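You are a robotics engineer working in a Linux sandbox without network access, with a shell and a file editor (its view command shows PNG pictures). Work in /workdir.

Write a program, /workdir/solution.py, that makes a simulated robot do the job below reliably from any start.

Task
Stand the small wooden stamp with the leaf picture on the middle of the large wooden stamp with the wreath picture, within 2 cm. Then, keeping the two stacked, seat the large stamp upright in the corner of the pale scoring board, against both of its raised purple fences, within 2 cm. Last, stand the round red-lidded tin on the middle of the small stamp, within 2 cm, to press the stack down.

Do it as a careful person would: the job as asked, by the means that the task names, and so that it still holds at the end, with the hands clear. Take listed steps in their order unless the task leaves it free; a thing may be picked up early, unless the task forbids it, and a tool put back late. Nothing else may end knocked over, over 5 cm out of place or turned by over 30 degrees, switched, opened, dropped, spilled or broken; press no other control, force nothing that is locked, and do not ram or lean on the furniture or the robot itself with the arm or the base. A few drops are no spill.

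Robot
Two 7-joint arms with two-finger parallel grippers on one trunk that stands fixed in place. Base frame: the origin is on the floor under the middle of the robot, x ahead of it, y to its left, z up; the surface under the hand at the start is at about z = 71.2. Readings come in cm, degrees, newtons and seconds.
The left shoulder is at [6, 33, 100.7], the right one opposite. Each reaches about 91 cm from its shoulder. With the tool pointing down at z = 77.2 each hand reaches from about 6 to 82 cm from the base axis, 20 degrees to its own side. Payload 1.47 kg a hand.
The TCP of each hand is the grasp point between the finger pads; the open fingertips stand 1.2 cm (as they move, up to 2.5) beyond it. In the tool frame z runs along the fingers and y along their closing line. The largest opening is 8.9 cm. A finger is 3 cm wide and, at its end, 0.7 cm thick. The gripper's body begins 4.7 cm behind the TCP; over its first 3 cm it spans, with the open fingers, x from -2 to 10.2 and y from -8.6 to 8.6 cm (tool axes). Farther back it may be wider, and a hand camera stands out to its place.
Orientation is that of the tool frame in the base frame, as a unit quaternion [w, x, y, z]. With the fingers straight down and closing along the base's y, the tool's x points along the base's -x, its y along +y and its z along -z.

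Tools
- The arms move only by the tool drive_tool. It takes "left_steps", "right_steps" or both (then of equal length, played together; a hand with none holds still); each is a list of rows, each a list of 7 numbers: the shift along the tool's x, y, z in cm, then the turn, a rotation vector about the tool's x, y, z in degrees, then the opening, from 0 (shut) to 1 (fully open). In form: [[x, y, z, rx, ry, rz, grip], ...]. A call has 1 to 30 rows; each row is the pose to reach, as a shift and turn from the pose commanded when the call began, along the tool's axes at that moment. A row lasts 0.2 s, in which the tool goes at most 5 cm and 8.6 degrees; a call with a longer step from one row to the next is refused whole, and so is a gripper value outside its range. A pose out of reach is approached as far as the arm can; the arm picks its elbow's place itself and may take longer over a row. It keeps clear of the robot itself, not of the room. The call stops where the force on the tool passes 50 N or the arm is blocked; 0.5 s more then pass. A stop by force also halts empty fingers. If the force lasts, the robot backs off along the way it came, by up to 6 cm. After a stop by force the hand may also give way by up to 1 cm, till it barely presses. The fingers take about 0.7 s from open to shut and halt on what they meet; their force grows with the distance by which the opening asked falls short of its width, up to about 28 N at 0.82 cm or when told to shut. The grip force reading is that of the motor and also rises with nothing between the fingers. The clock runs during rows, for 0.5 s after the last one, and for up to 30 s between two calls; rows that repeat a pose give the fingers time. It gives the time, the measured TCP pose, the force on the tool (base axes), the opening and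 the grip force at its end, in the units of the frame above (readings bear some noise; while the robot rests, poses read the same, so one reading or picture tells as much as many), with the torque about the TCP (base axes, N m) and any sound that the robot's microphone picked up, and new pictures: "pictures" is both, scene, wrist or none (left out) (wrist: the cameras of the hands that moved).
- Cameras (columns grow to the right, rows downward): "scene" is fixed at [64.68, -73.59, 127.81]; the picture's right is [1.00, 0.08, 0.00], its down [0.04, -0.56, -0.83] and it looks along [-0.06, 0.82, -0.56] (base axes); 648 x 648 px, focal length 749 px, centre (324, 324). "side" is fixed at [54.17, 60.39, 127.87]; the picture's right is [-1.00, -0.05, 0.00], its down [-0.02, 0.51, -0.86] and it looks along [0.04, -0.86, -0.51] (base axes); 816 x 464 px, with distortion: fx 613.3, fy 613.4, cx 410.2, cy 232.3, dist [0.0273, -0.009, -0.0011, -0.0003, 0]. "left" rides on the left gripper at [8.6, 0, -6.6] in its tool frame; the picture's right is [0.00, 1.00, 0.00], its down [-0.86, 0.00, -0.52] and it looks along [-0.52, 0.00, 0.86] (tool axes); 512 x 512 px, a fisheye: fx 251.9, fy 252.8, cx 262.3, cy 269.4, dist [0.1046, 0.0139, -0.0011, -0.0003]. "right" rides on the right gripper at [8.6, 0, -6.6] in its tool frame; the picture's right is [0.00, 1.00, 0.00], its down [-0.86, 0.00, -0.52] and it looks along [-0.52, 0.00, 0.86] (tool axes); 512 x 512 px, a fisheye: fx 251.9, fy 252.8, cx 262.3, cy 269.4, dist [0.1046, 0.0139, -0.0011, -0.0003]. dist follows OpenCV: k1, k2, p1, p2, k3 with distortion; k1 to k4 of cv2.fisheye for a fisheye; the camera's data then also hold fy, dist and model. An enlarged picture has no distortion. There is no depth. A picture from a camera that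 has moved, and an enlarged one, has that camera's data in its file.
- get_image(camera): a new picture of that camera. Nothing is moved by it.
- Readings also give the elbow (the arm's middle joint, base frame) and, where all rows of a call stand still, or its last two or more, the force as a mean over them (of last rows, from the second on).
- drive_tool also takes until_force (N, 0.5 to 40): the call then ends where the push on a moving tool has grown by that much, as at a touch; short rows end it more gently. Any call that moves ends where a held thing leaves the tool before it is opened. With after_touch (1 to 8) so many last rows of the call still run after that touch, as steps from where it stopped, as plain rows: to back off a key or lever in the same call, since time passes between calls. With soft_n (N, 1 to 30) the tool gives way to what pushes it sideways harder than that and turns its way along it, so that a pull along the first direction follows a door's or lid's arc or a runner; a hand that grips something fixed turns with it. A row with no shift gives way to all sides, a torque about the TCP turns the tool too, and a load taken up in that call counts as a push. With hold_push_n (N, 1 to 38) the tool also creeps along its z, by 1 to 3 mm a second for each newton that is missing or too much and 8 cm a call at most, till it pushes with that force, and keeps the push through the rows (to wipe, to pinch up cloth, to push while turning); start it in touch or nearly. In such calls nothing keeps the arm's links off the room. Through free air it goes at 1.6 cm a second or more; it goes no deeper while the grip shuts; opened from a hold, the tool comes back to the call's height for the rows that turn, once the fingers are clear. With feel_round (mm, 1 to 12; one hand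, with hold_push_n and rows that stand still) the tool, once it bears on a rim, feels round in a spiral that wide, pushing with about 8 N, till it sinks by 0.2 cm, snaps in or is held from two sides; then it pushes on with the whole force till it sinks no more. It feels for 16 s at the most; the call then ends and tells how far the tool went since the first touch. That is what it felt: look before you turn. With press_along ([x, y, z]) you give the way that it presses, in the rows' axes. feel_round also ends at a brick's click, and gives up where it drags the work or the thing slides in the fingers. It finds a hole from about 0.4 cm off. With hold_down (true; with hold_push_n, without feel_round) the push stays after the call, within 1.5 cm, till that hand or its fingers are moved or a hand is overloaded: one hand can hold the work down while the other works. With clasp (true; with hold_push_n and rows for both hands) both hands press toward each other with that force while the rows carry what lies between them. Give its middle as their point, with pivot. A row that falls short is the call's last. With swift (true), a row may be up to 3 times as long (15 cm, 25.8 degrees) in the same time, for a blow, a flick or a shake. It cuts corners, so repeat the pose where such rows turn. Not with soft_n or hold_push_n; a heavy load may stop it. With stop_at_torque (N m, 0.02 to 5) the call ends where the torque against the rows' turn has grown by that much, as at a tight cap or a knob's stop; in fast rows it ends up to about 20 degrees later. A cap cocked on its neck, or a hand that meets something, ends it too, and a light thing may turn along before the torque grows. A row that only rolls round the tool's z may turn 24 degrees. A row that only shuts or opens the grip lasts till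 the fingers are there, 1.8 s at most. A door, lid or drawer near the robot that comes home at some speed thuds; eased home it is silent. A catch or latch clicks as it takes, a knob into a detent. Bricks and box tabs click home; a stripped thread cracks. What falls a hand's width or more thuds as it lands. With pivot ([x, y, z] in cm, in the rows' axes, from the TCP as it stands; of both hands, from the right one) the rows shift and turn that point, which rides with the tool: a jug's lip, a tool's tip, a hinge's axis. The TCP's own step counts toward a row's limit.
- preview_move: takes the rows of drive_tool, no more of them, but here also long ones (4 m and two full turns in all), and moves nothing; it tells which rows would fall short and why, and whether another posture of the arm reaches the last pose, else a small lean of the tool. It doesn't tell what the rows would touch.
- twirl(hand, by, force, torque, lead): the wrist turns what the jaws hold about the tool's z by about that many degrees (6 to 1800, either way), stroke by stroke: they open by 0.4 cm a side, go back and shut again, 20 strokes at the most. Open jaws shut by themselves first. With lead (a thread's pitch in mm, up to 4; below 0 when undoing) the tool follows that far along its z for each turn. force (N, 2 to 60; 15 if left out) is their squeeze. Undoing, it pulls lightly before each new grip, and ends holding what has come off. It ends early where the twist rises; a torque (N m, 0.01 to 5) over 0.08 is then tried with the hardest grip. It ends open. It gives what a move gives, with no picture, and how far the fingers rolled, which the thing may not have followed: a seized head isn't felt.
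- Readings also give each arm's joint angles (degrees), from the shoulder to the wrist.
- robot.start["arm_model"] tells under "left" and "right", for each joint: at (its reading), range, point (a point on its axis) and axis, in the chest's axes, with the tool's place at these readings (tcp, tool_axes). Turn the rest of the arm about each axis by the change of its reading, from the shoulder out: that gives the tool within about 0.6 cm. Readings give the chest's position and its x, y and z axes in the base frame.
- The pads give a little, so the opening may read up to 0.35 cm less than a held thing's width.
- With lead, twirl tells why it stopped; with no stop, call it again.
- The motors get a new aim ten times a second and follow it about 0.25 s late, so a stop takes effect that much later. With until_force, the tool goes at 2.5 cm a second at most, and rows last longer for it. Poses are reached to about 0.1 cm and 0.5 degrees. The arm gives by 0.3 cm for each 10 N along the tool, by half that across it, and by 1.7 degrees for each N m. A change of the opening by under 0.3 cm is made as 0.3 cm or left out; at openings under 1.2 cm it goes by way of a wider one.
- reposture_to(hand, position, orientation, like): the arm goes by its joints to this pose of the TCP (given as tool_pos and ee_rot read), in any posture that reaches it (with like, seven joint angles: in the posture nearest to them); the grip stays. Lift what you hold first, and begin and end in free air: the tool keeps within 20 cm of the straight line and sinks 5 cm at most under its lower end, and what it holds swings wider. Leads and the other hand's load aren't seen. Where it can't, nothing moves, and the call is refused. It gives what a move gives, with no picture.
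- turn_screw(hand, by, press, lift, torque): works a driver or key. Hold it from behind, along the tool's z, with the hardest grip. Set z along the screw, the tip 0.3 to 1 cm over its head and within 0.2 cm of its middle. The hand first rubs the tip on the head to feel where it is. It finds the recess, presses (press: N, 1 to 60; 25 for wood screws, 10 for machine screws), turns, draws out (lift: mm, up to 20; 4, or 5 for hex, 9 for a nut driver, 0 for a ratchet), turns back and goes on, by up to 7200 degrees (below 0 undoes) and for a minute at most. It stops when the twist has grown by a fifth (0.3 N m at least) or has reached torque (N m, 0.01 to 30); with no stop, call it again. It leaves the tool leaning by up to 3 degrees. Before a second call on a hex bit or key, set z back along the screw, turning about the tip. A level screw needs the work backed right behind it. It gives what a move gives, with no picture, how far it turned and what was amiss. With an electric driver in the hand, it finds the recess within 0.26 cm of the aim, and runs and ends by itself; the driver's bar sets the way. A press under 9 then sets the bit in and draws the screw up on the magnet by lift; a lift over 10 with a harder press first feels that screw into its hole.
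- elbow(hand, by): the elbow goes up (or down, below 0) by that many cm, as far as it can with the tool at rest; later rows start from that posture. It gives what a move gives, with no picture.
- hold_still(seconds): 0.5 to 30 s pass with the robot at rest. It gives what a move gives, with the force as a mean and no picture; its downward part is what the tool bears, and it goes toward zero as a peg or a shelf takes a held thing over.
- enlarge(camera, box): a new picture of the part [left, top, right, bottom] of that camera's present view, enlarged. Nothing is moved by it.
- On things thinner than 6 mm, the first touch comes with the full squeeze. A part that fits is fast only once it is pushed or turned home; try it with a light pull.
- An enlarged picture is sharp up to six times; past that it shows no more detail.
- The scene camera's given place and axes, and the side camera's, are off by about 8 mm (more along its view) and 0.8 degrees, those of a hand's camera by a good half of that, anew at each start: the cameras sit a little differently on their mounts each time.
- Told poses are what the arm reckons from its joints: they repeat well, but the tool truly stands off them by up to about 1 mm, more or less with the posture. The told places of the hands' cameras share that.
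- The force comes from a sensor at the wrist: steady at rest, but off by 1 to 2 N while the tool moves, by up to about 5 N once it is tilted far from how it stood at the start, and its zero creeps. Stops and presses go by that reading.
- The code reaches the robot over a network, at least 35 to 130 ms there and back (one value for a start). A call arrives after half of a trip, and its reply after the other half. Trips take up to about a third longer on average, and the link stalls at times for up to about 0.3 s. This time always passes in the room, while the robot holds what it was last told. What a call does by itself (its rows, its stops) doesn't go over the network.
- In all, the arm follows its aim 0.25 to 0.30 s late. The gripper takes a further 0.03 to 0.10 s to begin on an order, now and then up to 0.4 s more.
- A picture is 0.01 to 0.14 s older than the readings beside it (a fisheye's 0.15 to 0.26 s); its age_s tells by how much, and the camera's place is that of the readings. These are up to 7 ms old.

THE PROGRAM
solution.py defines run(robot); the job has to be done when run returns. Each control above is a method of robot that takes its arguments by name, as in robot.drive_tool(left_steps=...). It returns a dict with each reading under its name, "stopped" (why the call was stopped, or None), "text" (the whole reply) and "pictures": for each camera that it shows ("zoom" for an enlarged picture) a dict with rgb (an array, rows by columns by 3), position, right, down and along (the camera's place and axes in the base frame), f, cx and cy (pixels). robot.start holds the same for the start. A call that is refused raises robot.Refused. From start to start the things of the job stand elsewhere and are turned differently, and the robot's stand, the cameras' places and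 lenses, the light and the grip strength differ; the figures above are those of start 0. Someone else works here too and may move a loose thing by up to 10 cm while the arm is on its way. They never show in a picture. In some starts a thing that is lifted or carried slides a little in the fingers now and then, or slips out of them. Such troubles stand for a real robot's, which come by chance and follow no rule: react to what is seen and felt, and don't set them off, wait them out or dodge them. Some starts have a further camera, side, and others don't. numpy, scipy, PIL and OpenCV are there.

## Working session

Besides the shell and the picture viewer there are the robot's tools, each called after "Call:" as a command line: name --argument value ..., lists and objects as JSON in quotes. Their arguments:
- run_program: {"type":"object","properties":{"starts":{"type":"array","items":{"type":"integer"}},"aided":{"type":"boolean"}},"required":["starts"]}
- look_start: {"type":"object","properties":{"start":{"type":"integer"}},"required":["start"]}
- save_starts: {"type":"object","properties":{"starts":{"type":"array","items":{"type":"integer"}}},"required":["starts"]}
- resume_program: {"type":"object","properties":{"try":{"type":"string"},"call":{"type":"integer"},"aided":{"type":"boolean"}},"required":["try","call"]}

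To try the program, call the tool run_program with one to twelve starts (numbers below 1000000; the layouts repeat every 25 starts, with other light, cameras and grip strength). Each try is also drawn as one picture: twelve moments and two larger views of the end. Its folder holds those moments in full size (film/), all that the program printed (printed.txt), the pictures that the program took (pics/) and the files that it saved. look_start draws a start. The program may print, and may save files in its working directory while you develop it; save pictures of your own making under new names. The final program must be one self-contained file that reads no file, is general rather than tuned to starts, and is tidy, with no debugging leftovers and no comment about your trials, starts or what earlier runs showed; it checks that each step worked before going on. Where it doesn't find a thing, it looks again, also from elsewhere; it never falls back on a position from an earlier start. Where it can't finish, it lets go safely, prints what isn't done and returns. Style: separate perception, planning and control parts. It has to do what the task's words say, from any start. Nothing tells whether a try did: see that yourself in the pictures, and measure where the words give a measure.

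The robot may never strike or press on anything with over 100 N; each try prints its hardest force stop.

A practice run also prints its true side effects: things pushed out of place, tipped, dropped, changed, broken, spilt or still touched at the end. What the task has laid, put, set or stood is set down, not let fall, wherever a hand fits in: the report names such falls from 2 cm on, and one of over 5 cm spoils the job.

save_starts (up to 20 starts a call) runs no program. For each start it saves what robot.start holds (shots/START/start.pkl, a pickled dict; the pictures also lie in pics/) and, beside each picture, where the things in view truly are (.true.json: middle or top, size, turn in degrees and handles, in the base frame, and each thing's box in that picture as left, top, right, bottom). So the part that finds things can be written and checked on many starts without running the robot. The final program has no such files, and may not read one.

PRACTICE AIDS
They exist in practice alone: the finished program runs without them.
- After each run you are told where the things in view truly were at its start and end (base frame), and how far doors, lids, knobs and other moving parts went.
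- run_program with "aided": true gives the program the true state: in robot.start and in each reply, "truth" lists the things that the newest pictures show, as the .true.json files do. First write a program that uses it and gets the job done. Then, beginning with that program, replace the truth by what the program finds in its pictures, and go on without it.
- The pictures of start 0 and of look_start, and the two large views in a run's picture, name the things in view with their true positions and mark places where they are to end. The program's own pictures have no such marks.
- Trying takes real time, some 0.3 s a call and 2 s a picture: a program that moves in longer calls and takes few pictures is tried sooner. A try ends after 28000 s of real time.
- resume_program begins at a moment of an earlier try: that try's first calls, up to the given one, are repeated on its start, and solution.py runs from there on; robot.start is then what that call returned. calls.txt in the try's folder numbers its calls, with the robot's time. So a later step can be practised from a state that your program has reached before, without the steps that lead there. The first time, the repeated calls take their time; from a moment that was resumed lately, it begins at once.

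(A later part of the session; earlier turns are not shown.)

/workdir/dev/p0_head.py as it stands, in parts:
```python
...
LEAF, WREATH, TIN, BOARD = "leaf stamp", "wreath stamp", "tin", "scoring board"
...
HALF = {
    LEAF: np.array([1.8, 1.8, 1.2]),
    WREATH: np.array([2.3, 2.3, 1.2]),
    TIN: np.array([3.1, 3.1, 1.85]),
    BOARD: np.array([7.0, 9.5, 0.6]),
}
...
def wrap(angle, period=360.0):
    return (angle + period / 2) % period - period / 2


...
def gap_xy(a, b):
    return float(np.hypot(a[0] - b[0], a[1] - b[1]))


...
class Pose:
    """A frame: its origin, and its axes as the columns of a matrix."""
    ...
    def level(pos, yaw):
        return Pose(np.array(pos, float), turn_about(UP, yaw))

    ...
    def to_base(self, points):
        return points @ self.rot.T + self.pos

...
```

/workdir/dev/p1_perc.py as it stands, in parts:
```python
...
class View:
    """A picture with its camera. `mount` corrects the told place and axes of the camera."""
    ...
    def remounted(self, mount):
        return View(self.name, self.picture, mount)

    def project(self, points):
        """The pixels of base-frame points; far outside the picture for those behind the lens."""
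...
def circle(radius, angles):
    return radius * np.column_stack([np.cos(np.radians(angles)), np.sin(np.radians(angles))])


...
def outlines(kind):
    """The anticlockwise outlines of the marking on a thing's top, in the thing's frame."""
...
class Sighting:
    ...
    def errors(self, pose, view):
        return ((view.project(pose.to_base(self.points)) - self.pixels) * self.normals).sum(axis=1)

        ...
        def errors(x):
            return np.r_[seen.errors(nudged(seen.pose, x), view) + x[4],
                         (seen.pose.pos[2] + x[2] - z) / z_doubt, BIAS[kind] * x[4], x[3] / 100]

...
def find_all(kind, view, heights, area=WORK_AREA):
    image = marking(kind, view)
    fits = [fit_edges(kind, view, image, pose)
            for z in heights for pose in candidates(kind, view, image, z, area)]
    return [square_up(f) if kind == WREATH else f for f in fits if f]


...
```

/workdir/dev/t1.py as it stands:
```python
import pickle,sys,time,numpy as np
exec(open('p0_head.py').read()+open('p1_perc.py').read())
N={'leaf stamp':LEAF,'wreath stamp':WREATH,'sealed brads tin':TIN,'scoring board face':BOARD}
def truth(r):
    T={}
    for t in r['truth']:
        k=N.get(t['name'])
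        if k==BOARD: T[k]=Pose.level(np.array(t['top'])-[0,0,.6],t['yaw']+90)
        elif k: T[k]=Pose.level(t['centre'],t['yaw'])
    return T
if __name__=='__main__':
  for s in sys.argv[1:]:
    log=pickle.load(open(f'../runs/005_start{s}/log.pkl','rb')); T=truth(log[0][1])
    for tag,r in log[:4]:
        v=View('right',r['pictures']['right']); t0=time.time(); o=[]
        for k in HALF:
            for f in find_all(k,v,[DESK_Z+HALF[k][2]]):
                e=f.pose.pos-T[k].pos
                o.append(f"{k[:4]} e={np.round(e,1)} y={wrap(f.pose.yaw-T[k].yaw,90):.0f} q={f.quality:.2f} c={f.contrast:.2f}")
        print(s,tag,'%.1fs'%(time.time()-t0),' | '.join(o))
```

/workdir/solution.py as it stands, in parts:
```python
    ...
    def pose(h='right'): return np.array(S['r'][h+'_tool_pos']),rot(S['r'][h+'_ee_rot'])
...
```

View /workdir/dev/m.png

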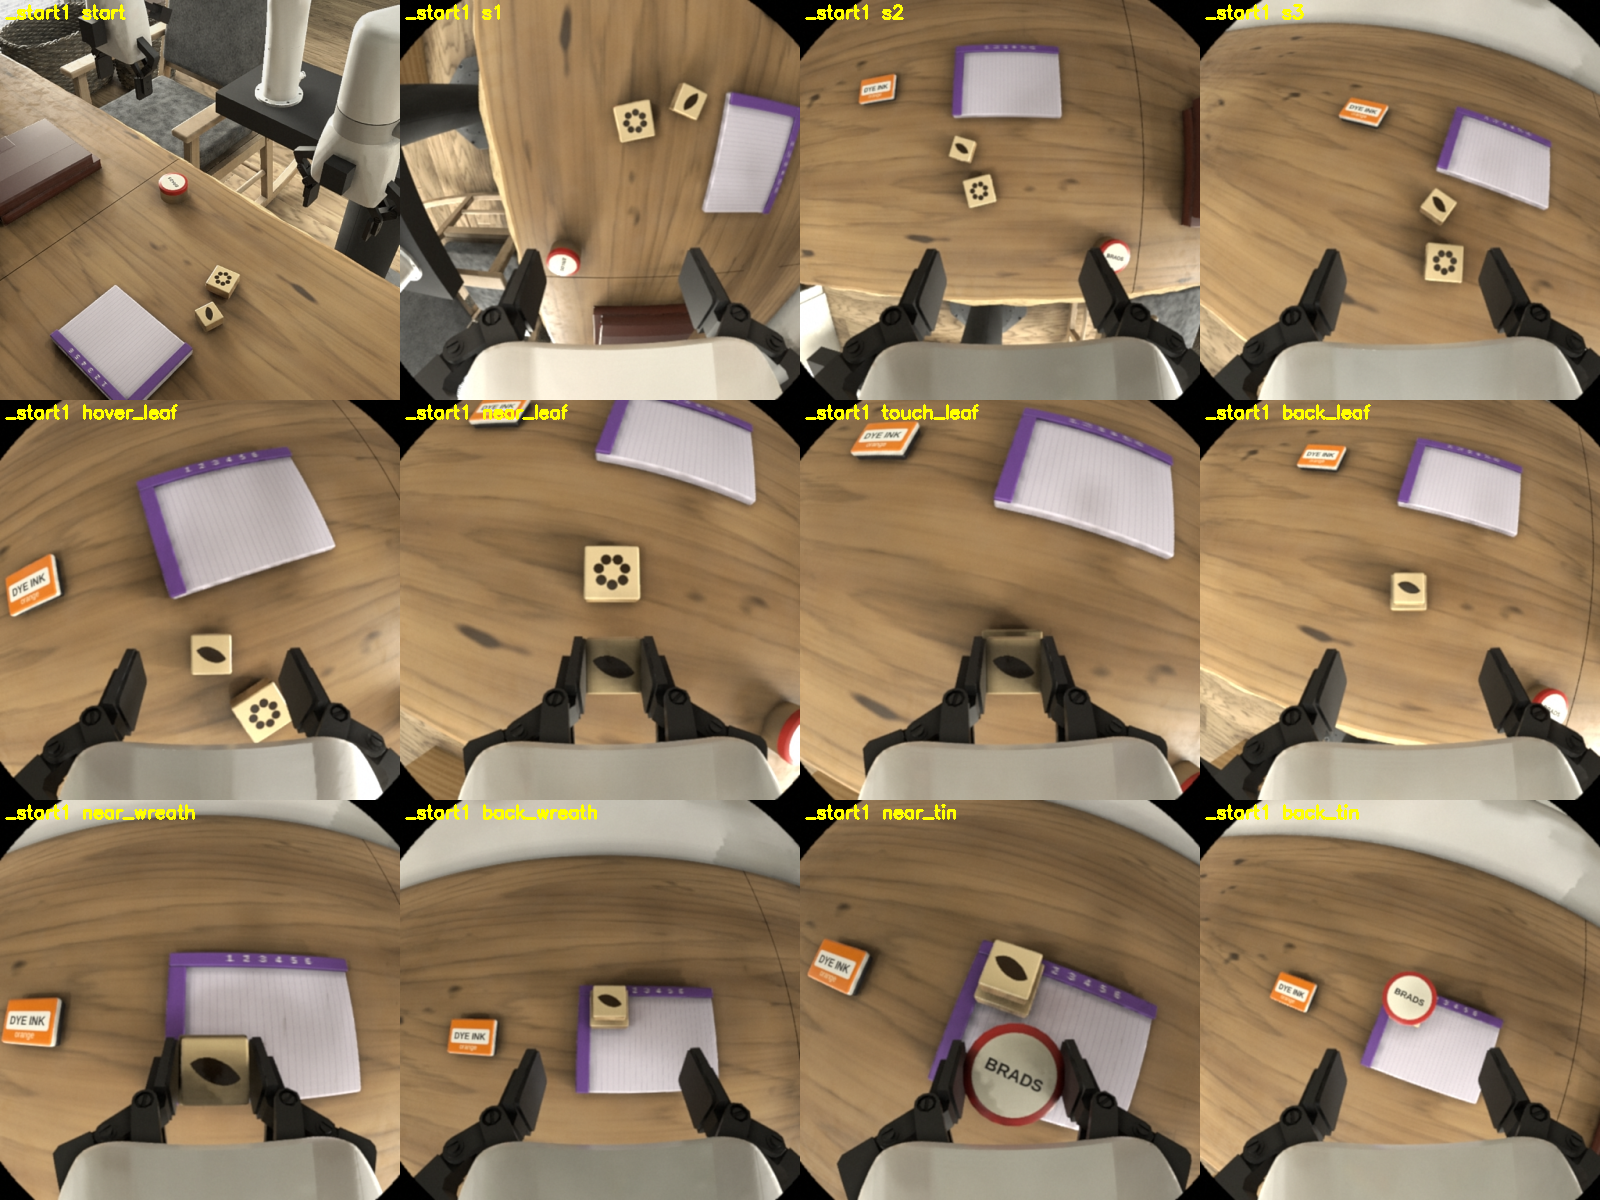

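```bash
cd /workdir/dev; python events.py ../runs/005_start{2,3,4,5,6,8,11}; cat > fit_shapes.py <<'EOF'
import pickle,sys,time,numpy as np
exec(open('t1.py').read().split("if __name__")[0])
TAGS=('s1','s2','s3','over leaf','hover leaf','near leaf','back leaf','over wreath','hover wreath','back wreath','s4','over tin','hover tin')
def collect(s):
    d='../runs/004_start0' if s==0 else f'../runs/005_start{s}'
    log=pickle.load(open(d+'/log.pkl','rb')); out=[]
    for tag,r in log:
        if tag not in TAGS: continue
        T=truth(r); v=View('right',r['pictures']['right'])
        for k,p in T.items():
            if k==WREATH and tag not in TAGS[:6]: continue
            if k==LEAF and tag=='near leaf': continue
            if k==BOARD and tag in ('back wreath','s4','over tin','hover tin'): continue
            area=[(p.pos[i]-2,p.pos[i]+2) for i in (0,1)]
            f=[x for x in find_all(k,v,[p.pos[2]],area) if gap_xy(x.pose.pos,p.pos)<3 and x.quality>(.6 if k==BOARD else .75)]
            if f:
                f=max(f,key=lambda x:x.quality); per={LEAF:180,WREATH:360/7,TIN:1e-3,BOARD:360}[k]
                out.append((tag,k,f,Pose.level(p.pos,f.pose.yaw+wrap(p.yaw-f.pose.yaw,per))))
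    return out
def mount_of(obs):
    def err(x):
        o=[]
        for tag,k,f,p in obs:
            e=f.errors(p,f.view.remounted(x)); o.append((e-e.mean())*(0.3 if k==BOARD else 1))
        return np.concatenate(o)
    return least_squares(err,np.zeros(6),loss='soft_l1',f_scale=.4).x,err
if __name__=='__main__':
    ALL={}
    for s in range(13):
        obs=collect(s); m,err=mount_of(obs); ALL[s]=(m,[(tag,k,f.view.picture,f.points,f.pixels,f.normals,p.pos,p.rot) for tag,k,f,p in obs])
        print(s,len(obs),np.round(m,2),'rms',np.round(np.std(err(m)),2),flush=True)
    pickle.dump(ALL,open('obs.pkl','wb'))
EOF
time python fit_shapes.py
```

```text
../runs/005_start2
   elbow min
   98.99
   above wreath: in-hand [-0.2 -0.   0.2] tilt 3
   fence1: in-hand [ 0.  -0.   0.1] tilt 3
../runs/005_start3
   elbow min
   107.11
   near wreath: in-hand [-0.3 -0.   0.5] tilt 2
   near tin: in-hand [-7.6 -0.5 -1.3] tilt 0
   rise tin: in-hand [-8.4 -0.8 -0.8] tilt 0
   above tin: in-hand [-5.6 -0.2 -4.4] tilt 0
   touch tin: in-hand [ 0.8  0.4 -1.3] tilt 0
../runs/005_start4
   elbow min
   95.8
   hover leaf: leaf moved [-1.7  5.9  0. ] hand dist 7
   over leaf: leaf moved [-0.6  2.1  0. ] hand dist 12
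../runs/005_start5
   elbow min
   105.21
   hover tin: tin moved [ 2.5 -5.7  0.1] hand dist 7
   over tin: tin moved [ 0.7 -1.8 -0.1] hand dist 12
../runs/005_start6
   elbow min
   112.61
   lift leaf: in-hand [-0.3 -0.   0.3] tilt 1
   near wreath: in-hand [-0.5  0.   0.7] tilt 1
../runs/005_start8
   elbow min
   106.7
   lift leaf: in-hand [-0.4  0.   0.7] tilt 2
   near leaf: in-hand [ 0.  0. -0.] tilt 3
   rise leaf: in-hand [ 0.  -0.1  0. ] tilt 3
../runs/005_start11
   elbow min
   92.8
   near wreath: leaf off 0.2
   lift tin: in-hand [-3.3  1.3  1.3] tilt 0
   near tin: in-hand [-22.2   6.9 -26.3] tilt 0
   rise tin: in-hand [-3.  -0.1  2.4] tilt 0
   above tin: in-hand [-4.4  0.1 -5.4] tilt 0
   touch tin: in-hand [ 1.2 -0.2 -1. ] tilt 0
0 24 [ 0.14 -0.43 -0.26  0.27  0.08  0.14] rms 0.53
1 26 [-0.55 -0.04 -0.95  0.28  0.23  0.22] rms 0.53
2 28 [-0.03 -0.13 -0.59 -0.55  0.39 -0.31] rms 0.73
3 25 [-0.39 -0.12 -0.61 -0.21  0.69  0.28] rms 0.47
4 29 [-0.61  0.27  0.38 -0.32 -0.06  0.  ] rms 0.71
5 30 [-0.26  0.09 -0.39 -0.6  -0.62 -0.66] rms 4.31
6 29 [-0.24  0.08 -0.1  -0.39 -0.1   0.03] rms 0.54
7 32 [ 0.45 -0.35  0.64  0.26 -0.57  0.08] rms 0.48
8 27 [ 0.35 -0.08  0.52  0.15  0.04  0.02] rms 0.41
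9 27 [-0.07  0.55  0.97  0.46 -0.01 -0.4 ] rms 0.54
10 36 [-0.42 -0.18  0.62 -0.2  -0.13  0.08] rms 0.59
11 26 [-0.14 -0.25 -0.79 -0.73  0.13  0.37] rms 0.48
12 30 [ 0.21 -0.08  0.33  0.19 -0.14  0.05] rms 0.66
real	0m37.819s
user	0m39.441s
sys	0m1.099s
```

```bash
cd /workdir/dev; cat > resid.py <<'EOF'
import pickle,numpy as np
exec(open('t1.py').read().split("if __name__")[0])
import matplotlib; matplotlib.use('Agg'); import matplotlib.pyplot as plt
ALL=pickle.load(open('obs.pkl','rb'))
fig,ax=plt.subplots(2,2,figsize=(16,16)); ax=dict(zip(HALF,ax.flat))
for s,(m,obs) in ALL.items():
    for tag,k,pic,pts,pix,nrm,pos,rot in obs:
        v=View('r',pic,m); p=Pose(pos,rot)
        if k!=BOARD and np.linalg.norm(v.camera.pos-pos)>22: continue
        # back-project the pixel onto the point's level
        X=pts.copy()
        for _ in range(4):
            p0=v.project(p.to_base(X)); J=np.stack([(v.project(p.to_base(X+d))-p0)/.01 for d in ([.01,0,0],[0,.01,0])],-1)
            X[:,:2]+=np.linalg.solve(J,(pix-p0)[...,None])[...,0]
        if k!=BOARD: X[:,:2]-=np.median(X[:,:2]-pts[:,:2],axis=0)*0+ (X[:,:2]-pts[:,:2]).mean(0)
        ax[k].scatter(X[:,0],X[:,1],s=2,c=np.where(pts[:,2]<HALF[k][2]+.2,'b','g') if k==BOARD else 'b',alpha=.3)
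for k in HALF:
    for o in outlines(k): ax[k].plot(*o.T,'r',lw=1)
    ax[k].set_aspect(1); ax[k].grid()
    L={LEAF:1.6,WREATH:1.9,TIN:3,BOARD:10.5}[k]; ax[k].set_xlim(-L,L); ax[k].set_ylim(-L,L)
plt.tight_layout(); plt.savefig('m.png',dpi=80)
EOF
python resid.py && echo ok
```

```text
Traceback (most recent call last):
  File "/workdir/dev/resid.py", line 3, in <module>
    import matplotlib; matplotlib.use('Agg'); import matplotlib.pyplot as plt
    ^^^^^^^^^^^^^^^^^
ModuleNotFoundError: No module named 'matplotlib'
```

```bash
cd /workdir/dev; cat > resid.py <<'EOF'
import pickle,numpy as np
exec(open('t1.py').read().split("if __name__")[0])
ALL=pickle.load(open('obs.pkl','rb'))
P={k:[] for k in HALF}
for s,(m,obs) in ALL.items():
    for tag,k,pic,pts,pix,nrm,pos,rot in obs:
        v=View('r',pic,m); p=Pose(pos,rot)
        if k!=BOARD and np.linalg.norm(v.camera.pos-pos)>22: continue
        X=pts.copy()
        for _ in range(4):
            p0=v.project(p.to_base(X)); J=np.stack([(v.project(p.to_base(X+d))-p0)/.01 for d in ([.01,0,0],[0,.01,0])],-1)
            X[:,:2]+=np.linalg.solve(J,(pix-p0)[...,None])[...,0]
        d=(X[:,:2]-pts[:,:2]).mean(0)
        if np.abs(d).max()>.5: continue
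        if k!=BOARD: X[:,:2]-=d
        P[k].append(np.c_[X,pts])
ims=[]
for k in HALF:
    L={LEAF:1.6,WREATH:1.9,TIN:3,BOARD:10.5}[k]; im=np.full((700,700,3),255,np.uint8); f=lambda X:np.round(350+X[...,:2]*[1,-1]*350/L).astype(np.int32)
    X=np.vstack(P[k])
    for x in X: cv2.circle(im,tuple(map(int,f(x))),1,(255,0,0) if x[2]>HALF[k][2]+.2 or k!=BOARD else (0,160,0),-1)
    cv2.polylines(im,[f(o) for o in outlines(k)],True,(0,0,255),1); ims.append(im)
    if k==TIN: print('label r',np.median(np.hypot(X[:,0],X[:,1])))
    if k==BOARD:
        for name,ax,val in (('outer x',0,7),('outer y',1,9.5),('inner x',0,5.5),('inner y',1,7.9),('end y',1,-9.5),('end x',0,-7)):
            for lv in (0.6,1.1):
                m=(abs(X[:,3+ax]-val)<1e-6)&(abs(X[:,2]-lv)<.01)
                if m.sum(): print(name,lv,m.sum(),np.round(np.percentile(X[m,ax],[25,50,75]),2))
    if k==WREATH:
        c=circle(1.15,np.arange(7)*360/7); i=np.linalg.norm(X[:,None,:2]-c,axis=2).argmin(1); u=c[i]/1.15
        r=least_squares(lambda p:np.linalg.norm(X[:,:2]-u*p[0],axis=1)-p[1],[1.15,.44],loss='soft_l1',f_scale=.03); print('wreath',r.x)
    if k==LEAF:
        def e(p):
            y=np.clip(X[:,1]/p[0],-1,1); return np.abs(X[:,0]-p[2]*X[:,1])-p[1]*(1-y*y)**p[3]
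        r=least_squares(e,[1.29,.64,.3,.9],loss='soft_l1',f_scale=.03); print('leaf',r.x,np.std(r.fun))
cv2.imwrite('m.png',np.vstack([np.hstack(ims[:2]),np.hstack(ims[2:])]))
EOF
python resid.py && echo ok
```

```text
leaf [1.29393367 0.64408052 0.30098655 0.813899  ] 0.013607076811090647
wreath [1.12290846 0.42530008]
label r 2.520076536048366
outer x 1.1 5026 [6.82 6.9  6.98]
outer y 0.6 1063 [9.37 9.42 9.51]
outer y 1.1 2890 [9.42 9.51 9.57]
inner x 0.6 4779 [5.57 5.62 5.67]
inner y 0.6 2409 [7.86 7.91 7.96]
inner y 1.1 1074 [7.87 7.91 8.01]
end y 1.1 109 [-9.48 -9.41 -9.36]
end x 0.6 171 [-7.1  -6.92 -6.85]
end x 1.1 12 [-7.04 -7.02 -7.  ]
ok
```

View /workdir/dev/m.png

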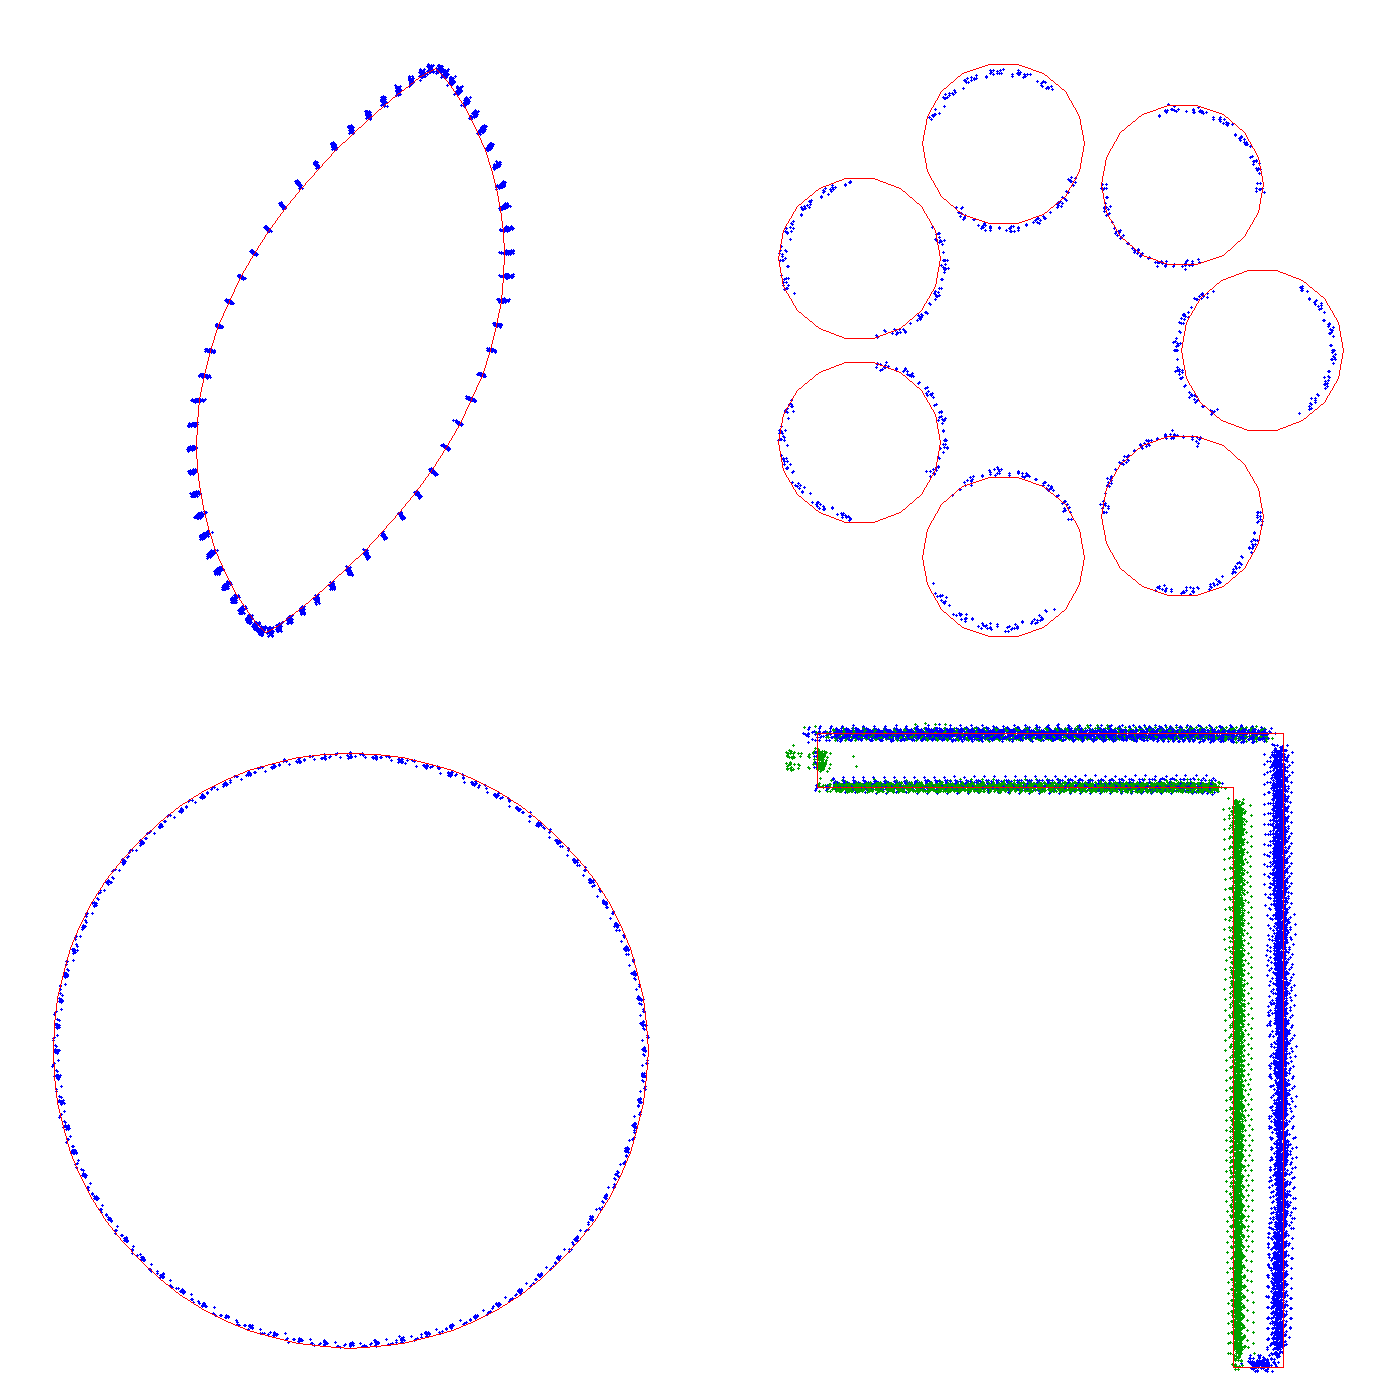

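```bash
cd /workdir/dev; cat > crops.py <<'EOF'
import pickle,numpy as np,sys
exec(open('t1.py').read().split("if __name__")[0])
ALL=pickle.load(open('obs.pkl','rb')); rows=[]
for s in (1,2,3,5,7,9,12):
    log=dict(pickle.load(open(f'../runs/005_start{s}/log.pkl','rb'))); row=[]
    for tag in ('back leaf','over wreath','hover wreath','down wreath','back wreath','s4','near tin'):
        r=log[tag]; v=View('r',r['pictures']['right'],ALL[s][0]); T=truth(r); p=T.get(WREATH,T.get(LEAF))
        c=v.project(p.pos[None]+[0,0,1.2])[0]; h=4.2*252/np.linalg.norm(p.pos+[0,0,1.2]-v.camera.pos)*1.1
        M=np.array([[110/h,0,110-c[0]*110/h],[0,110/h,110-c[1]*110/h]])
        row.append(cv2.warpAffine(v.picture['rgb'],M,(220,220),flags=cv2.INTER_CUBIC))
    rows.append(np.hstack(row))
cv2.imwrite('m.png',np.vstack(rows)[...,::-1])
EOF
python crops.py && echo ok
```

```text
ok
```

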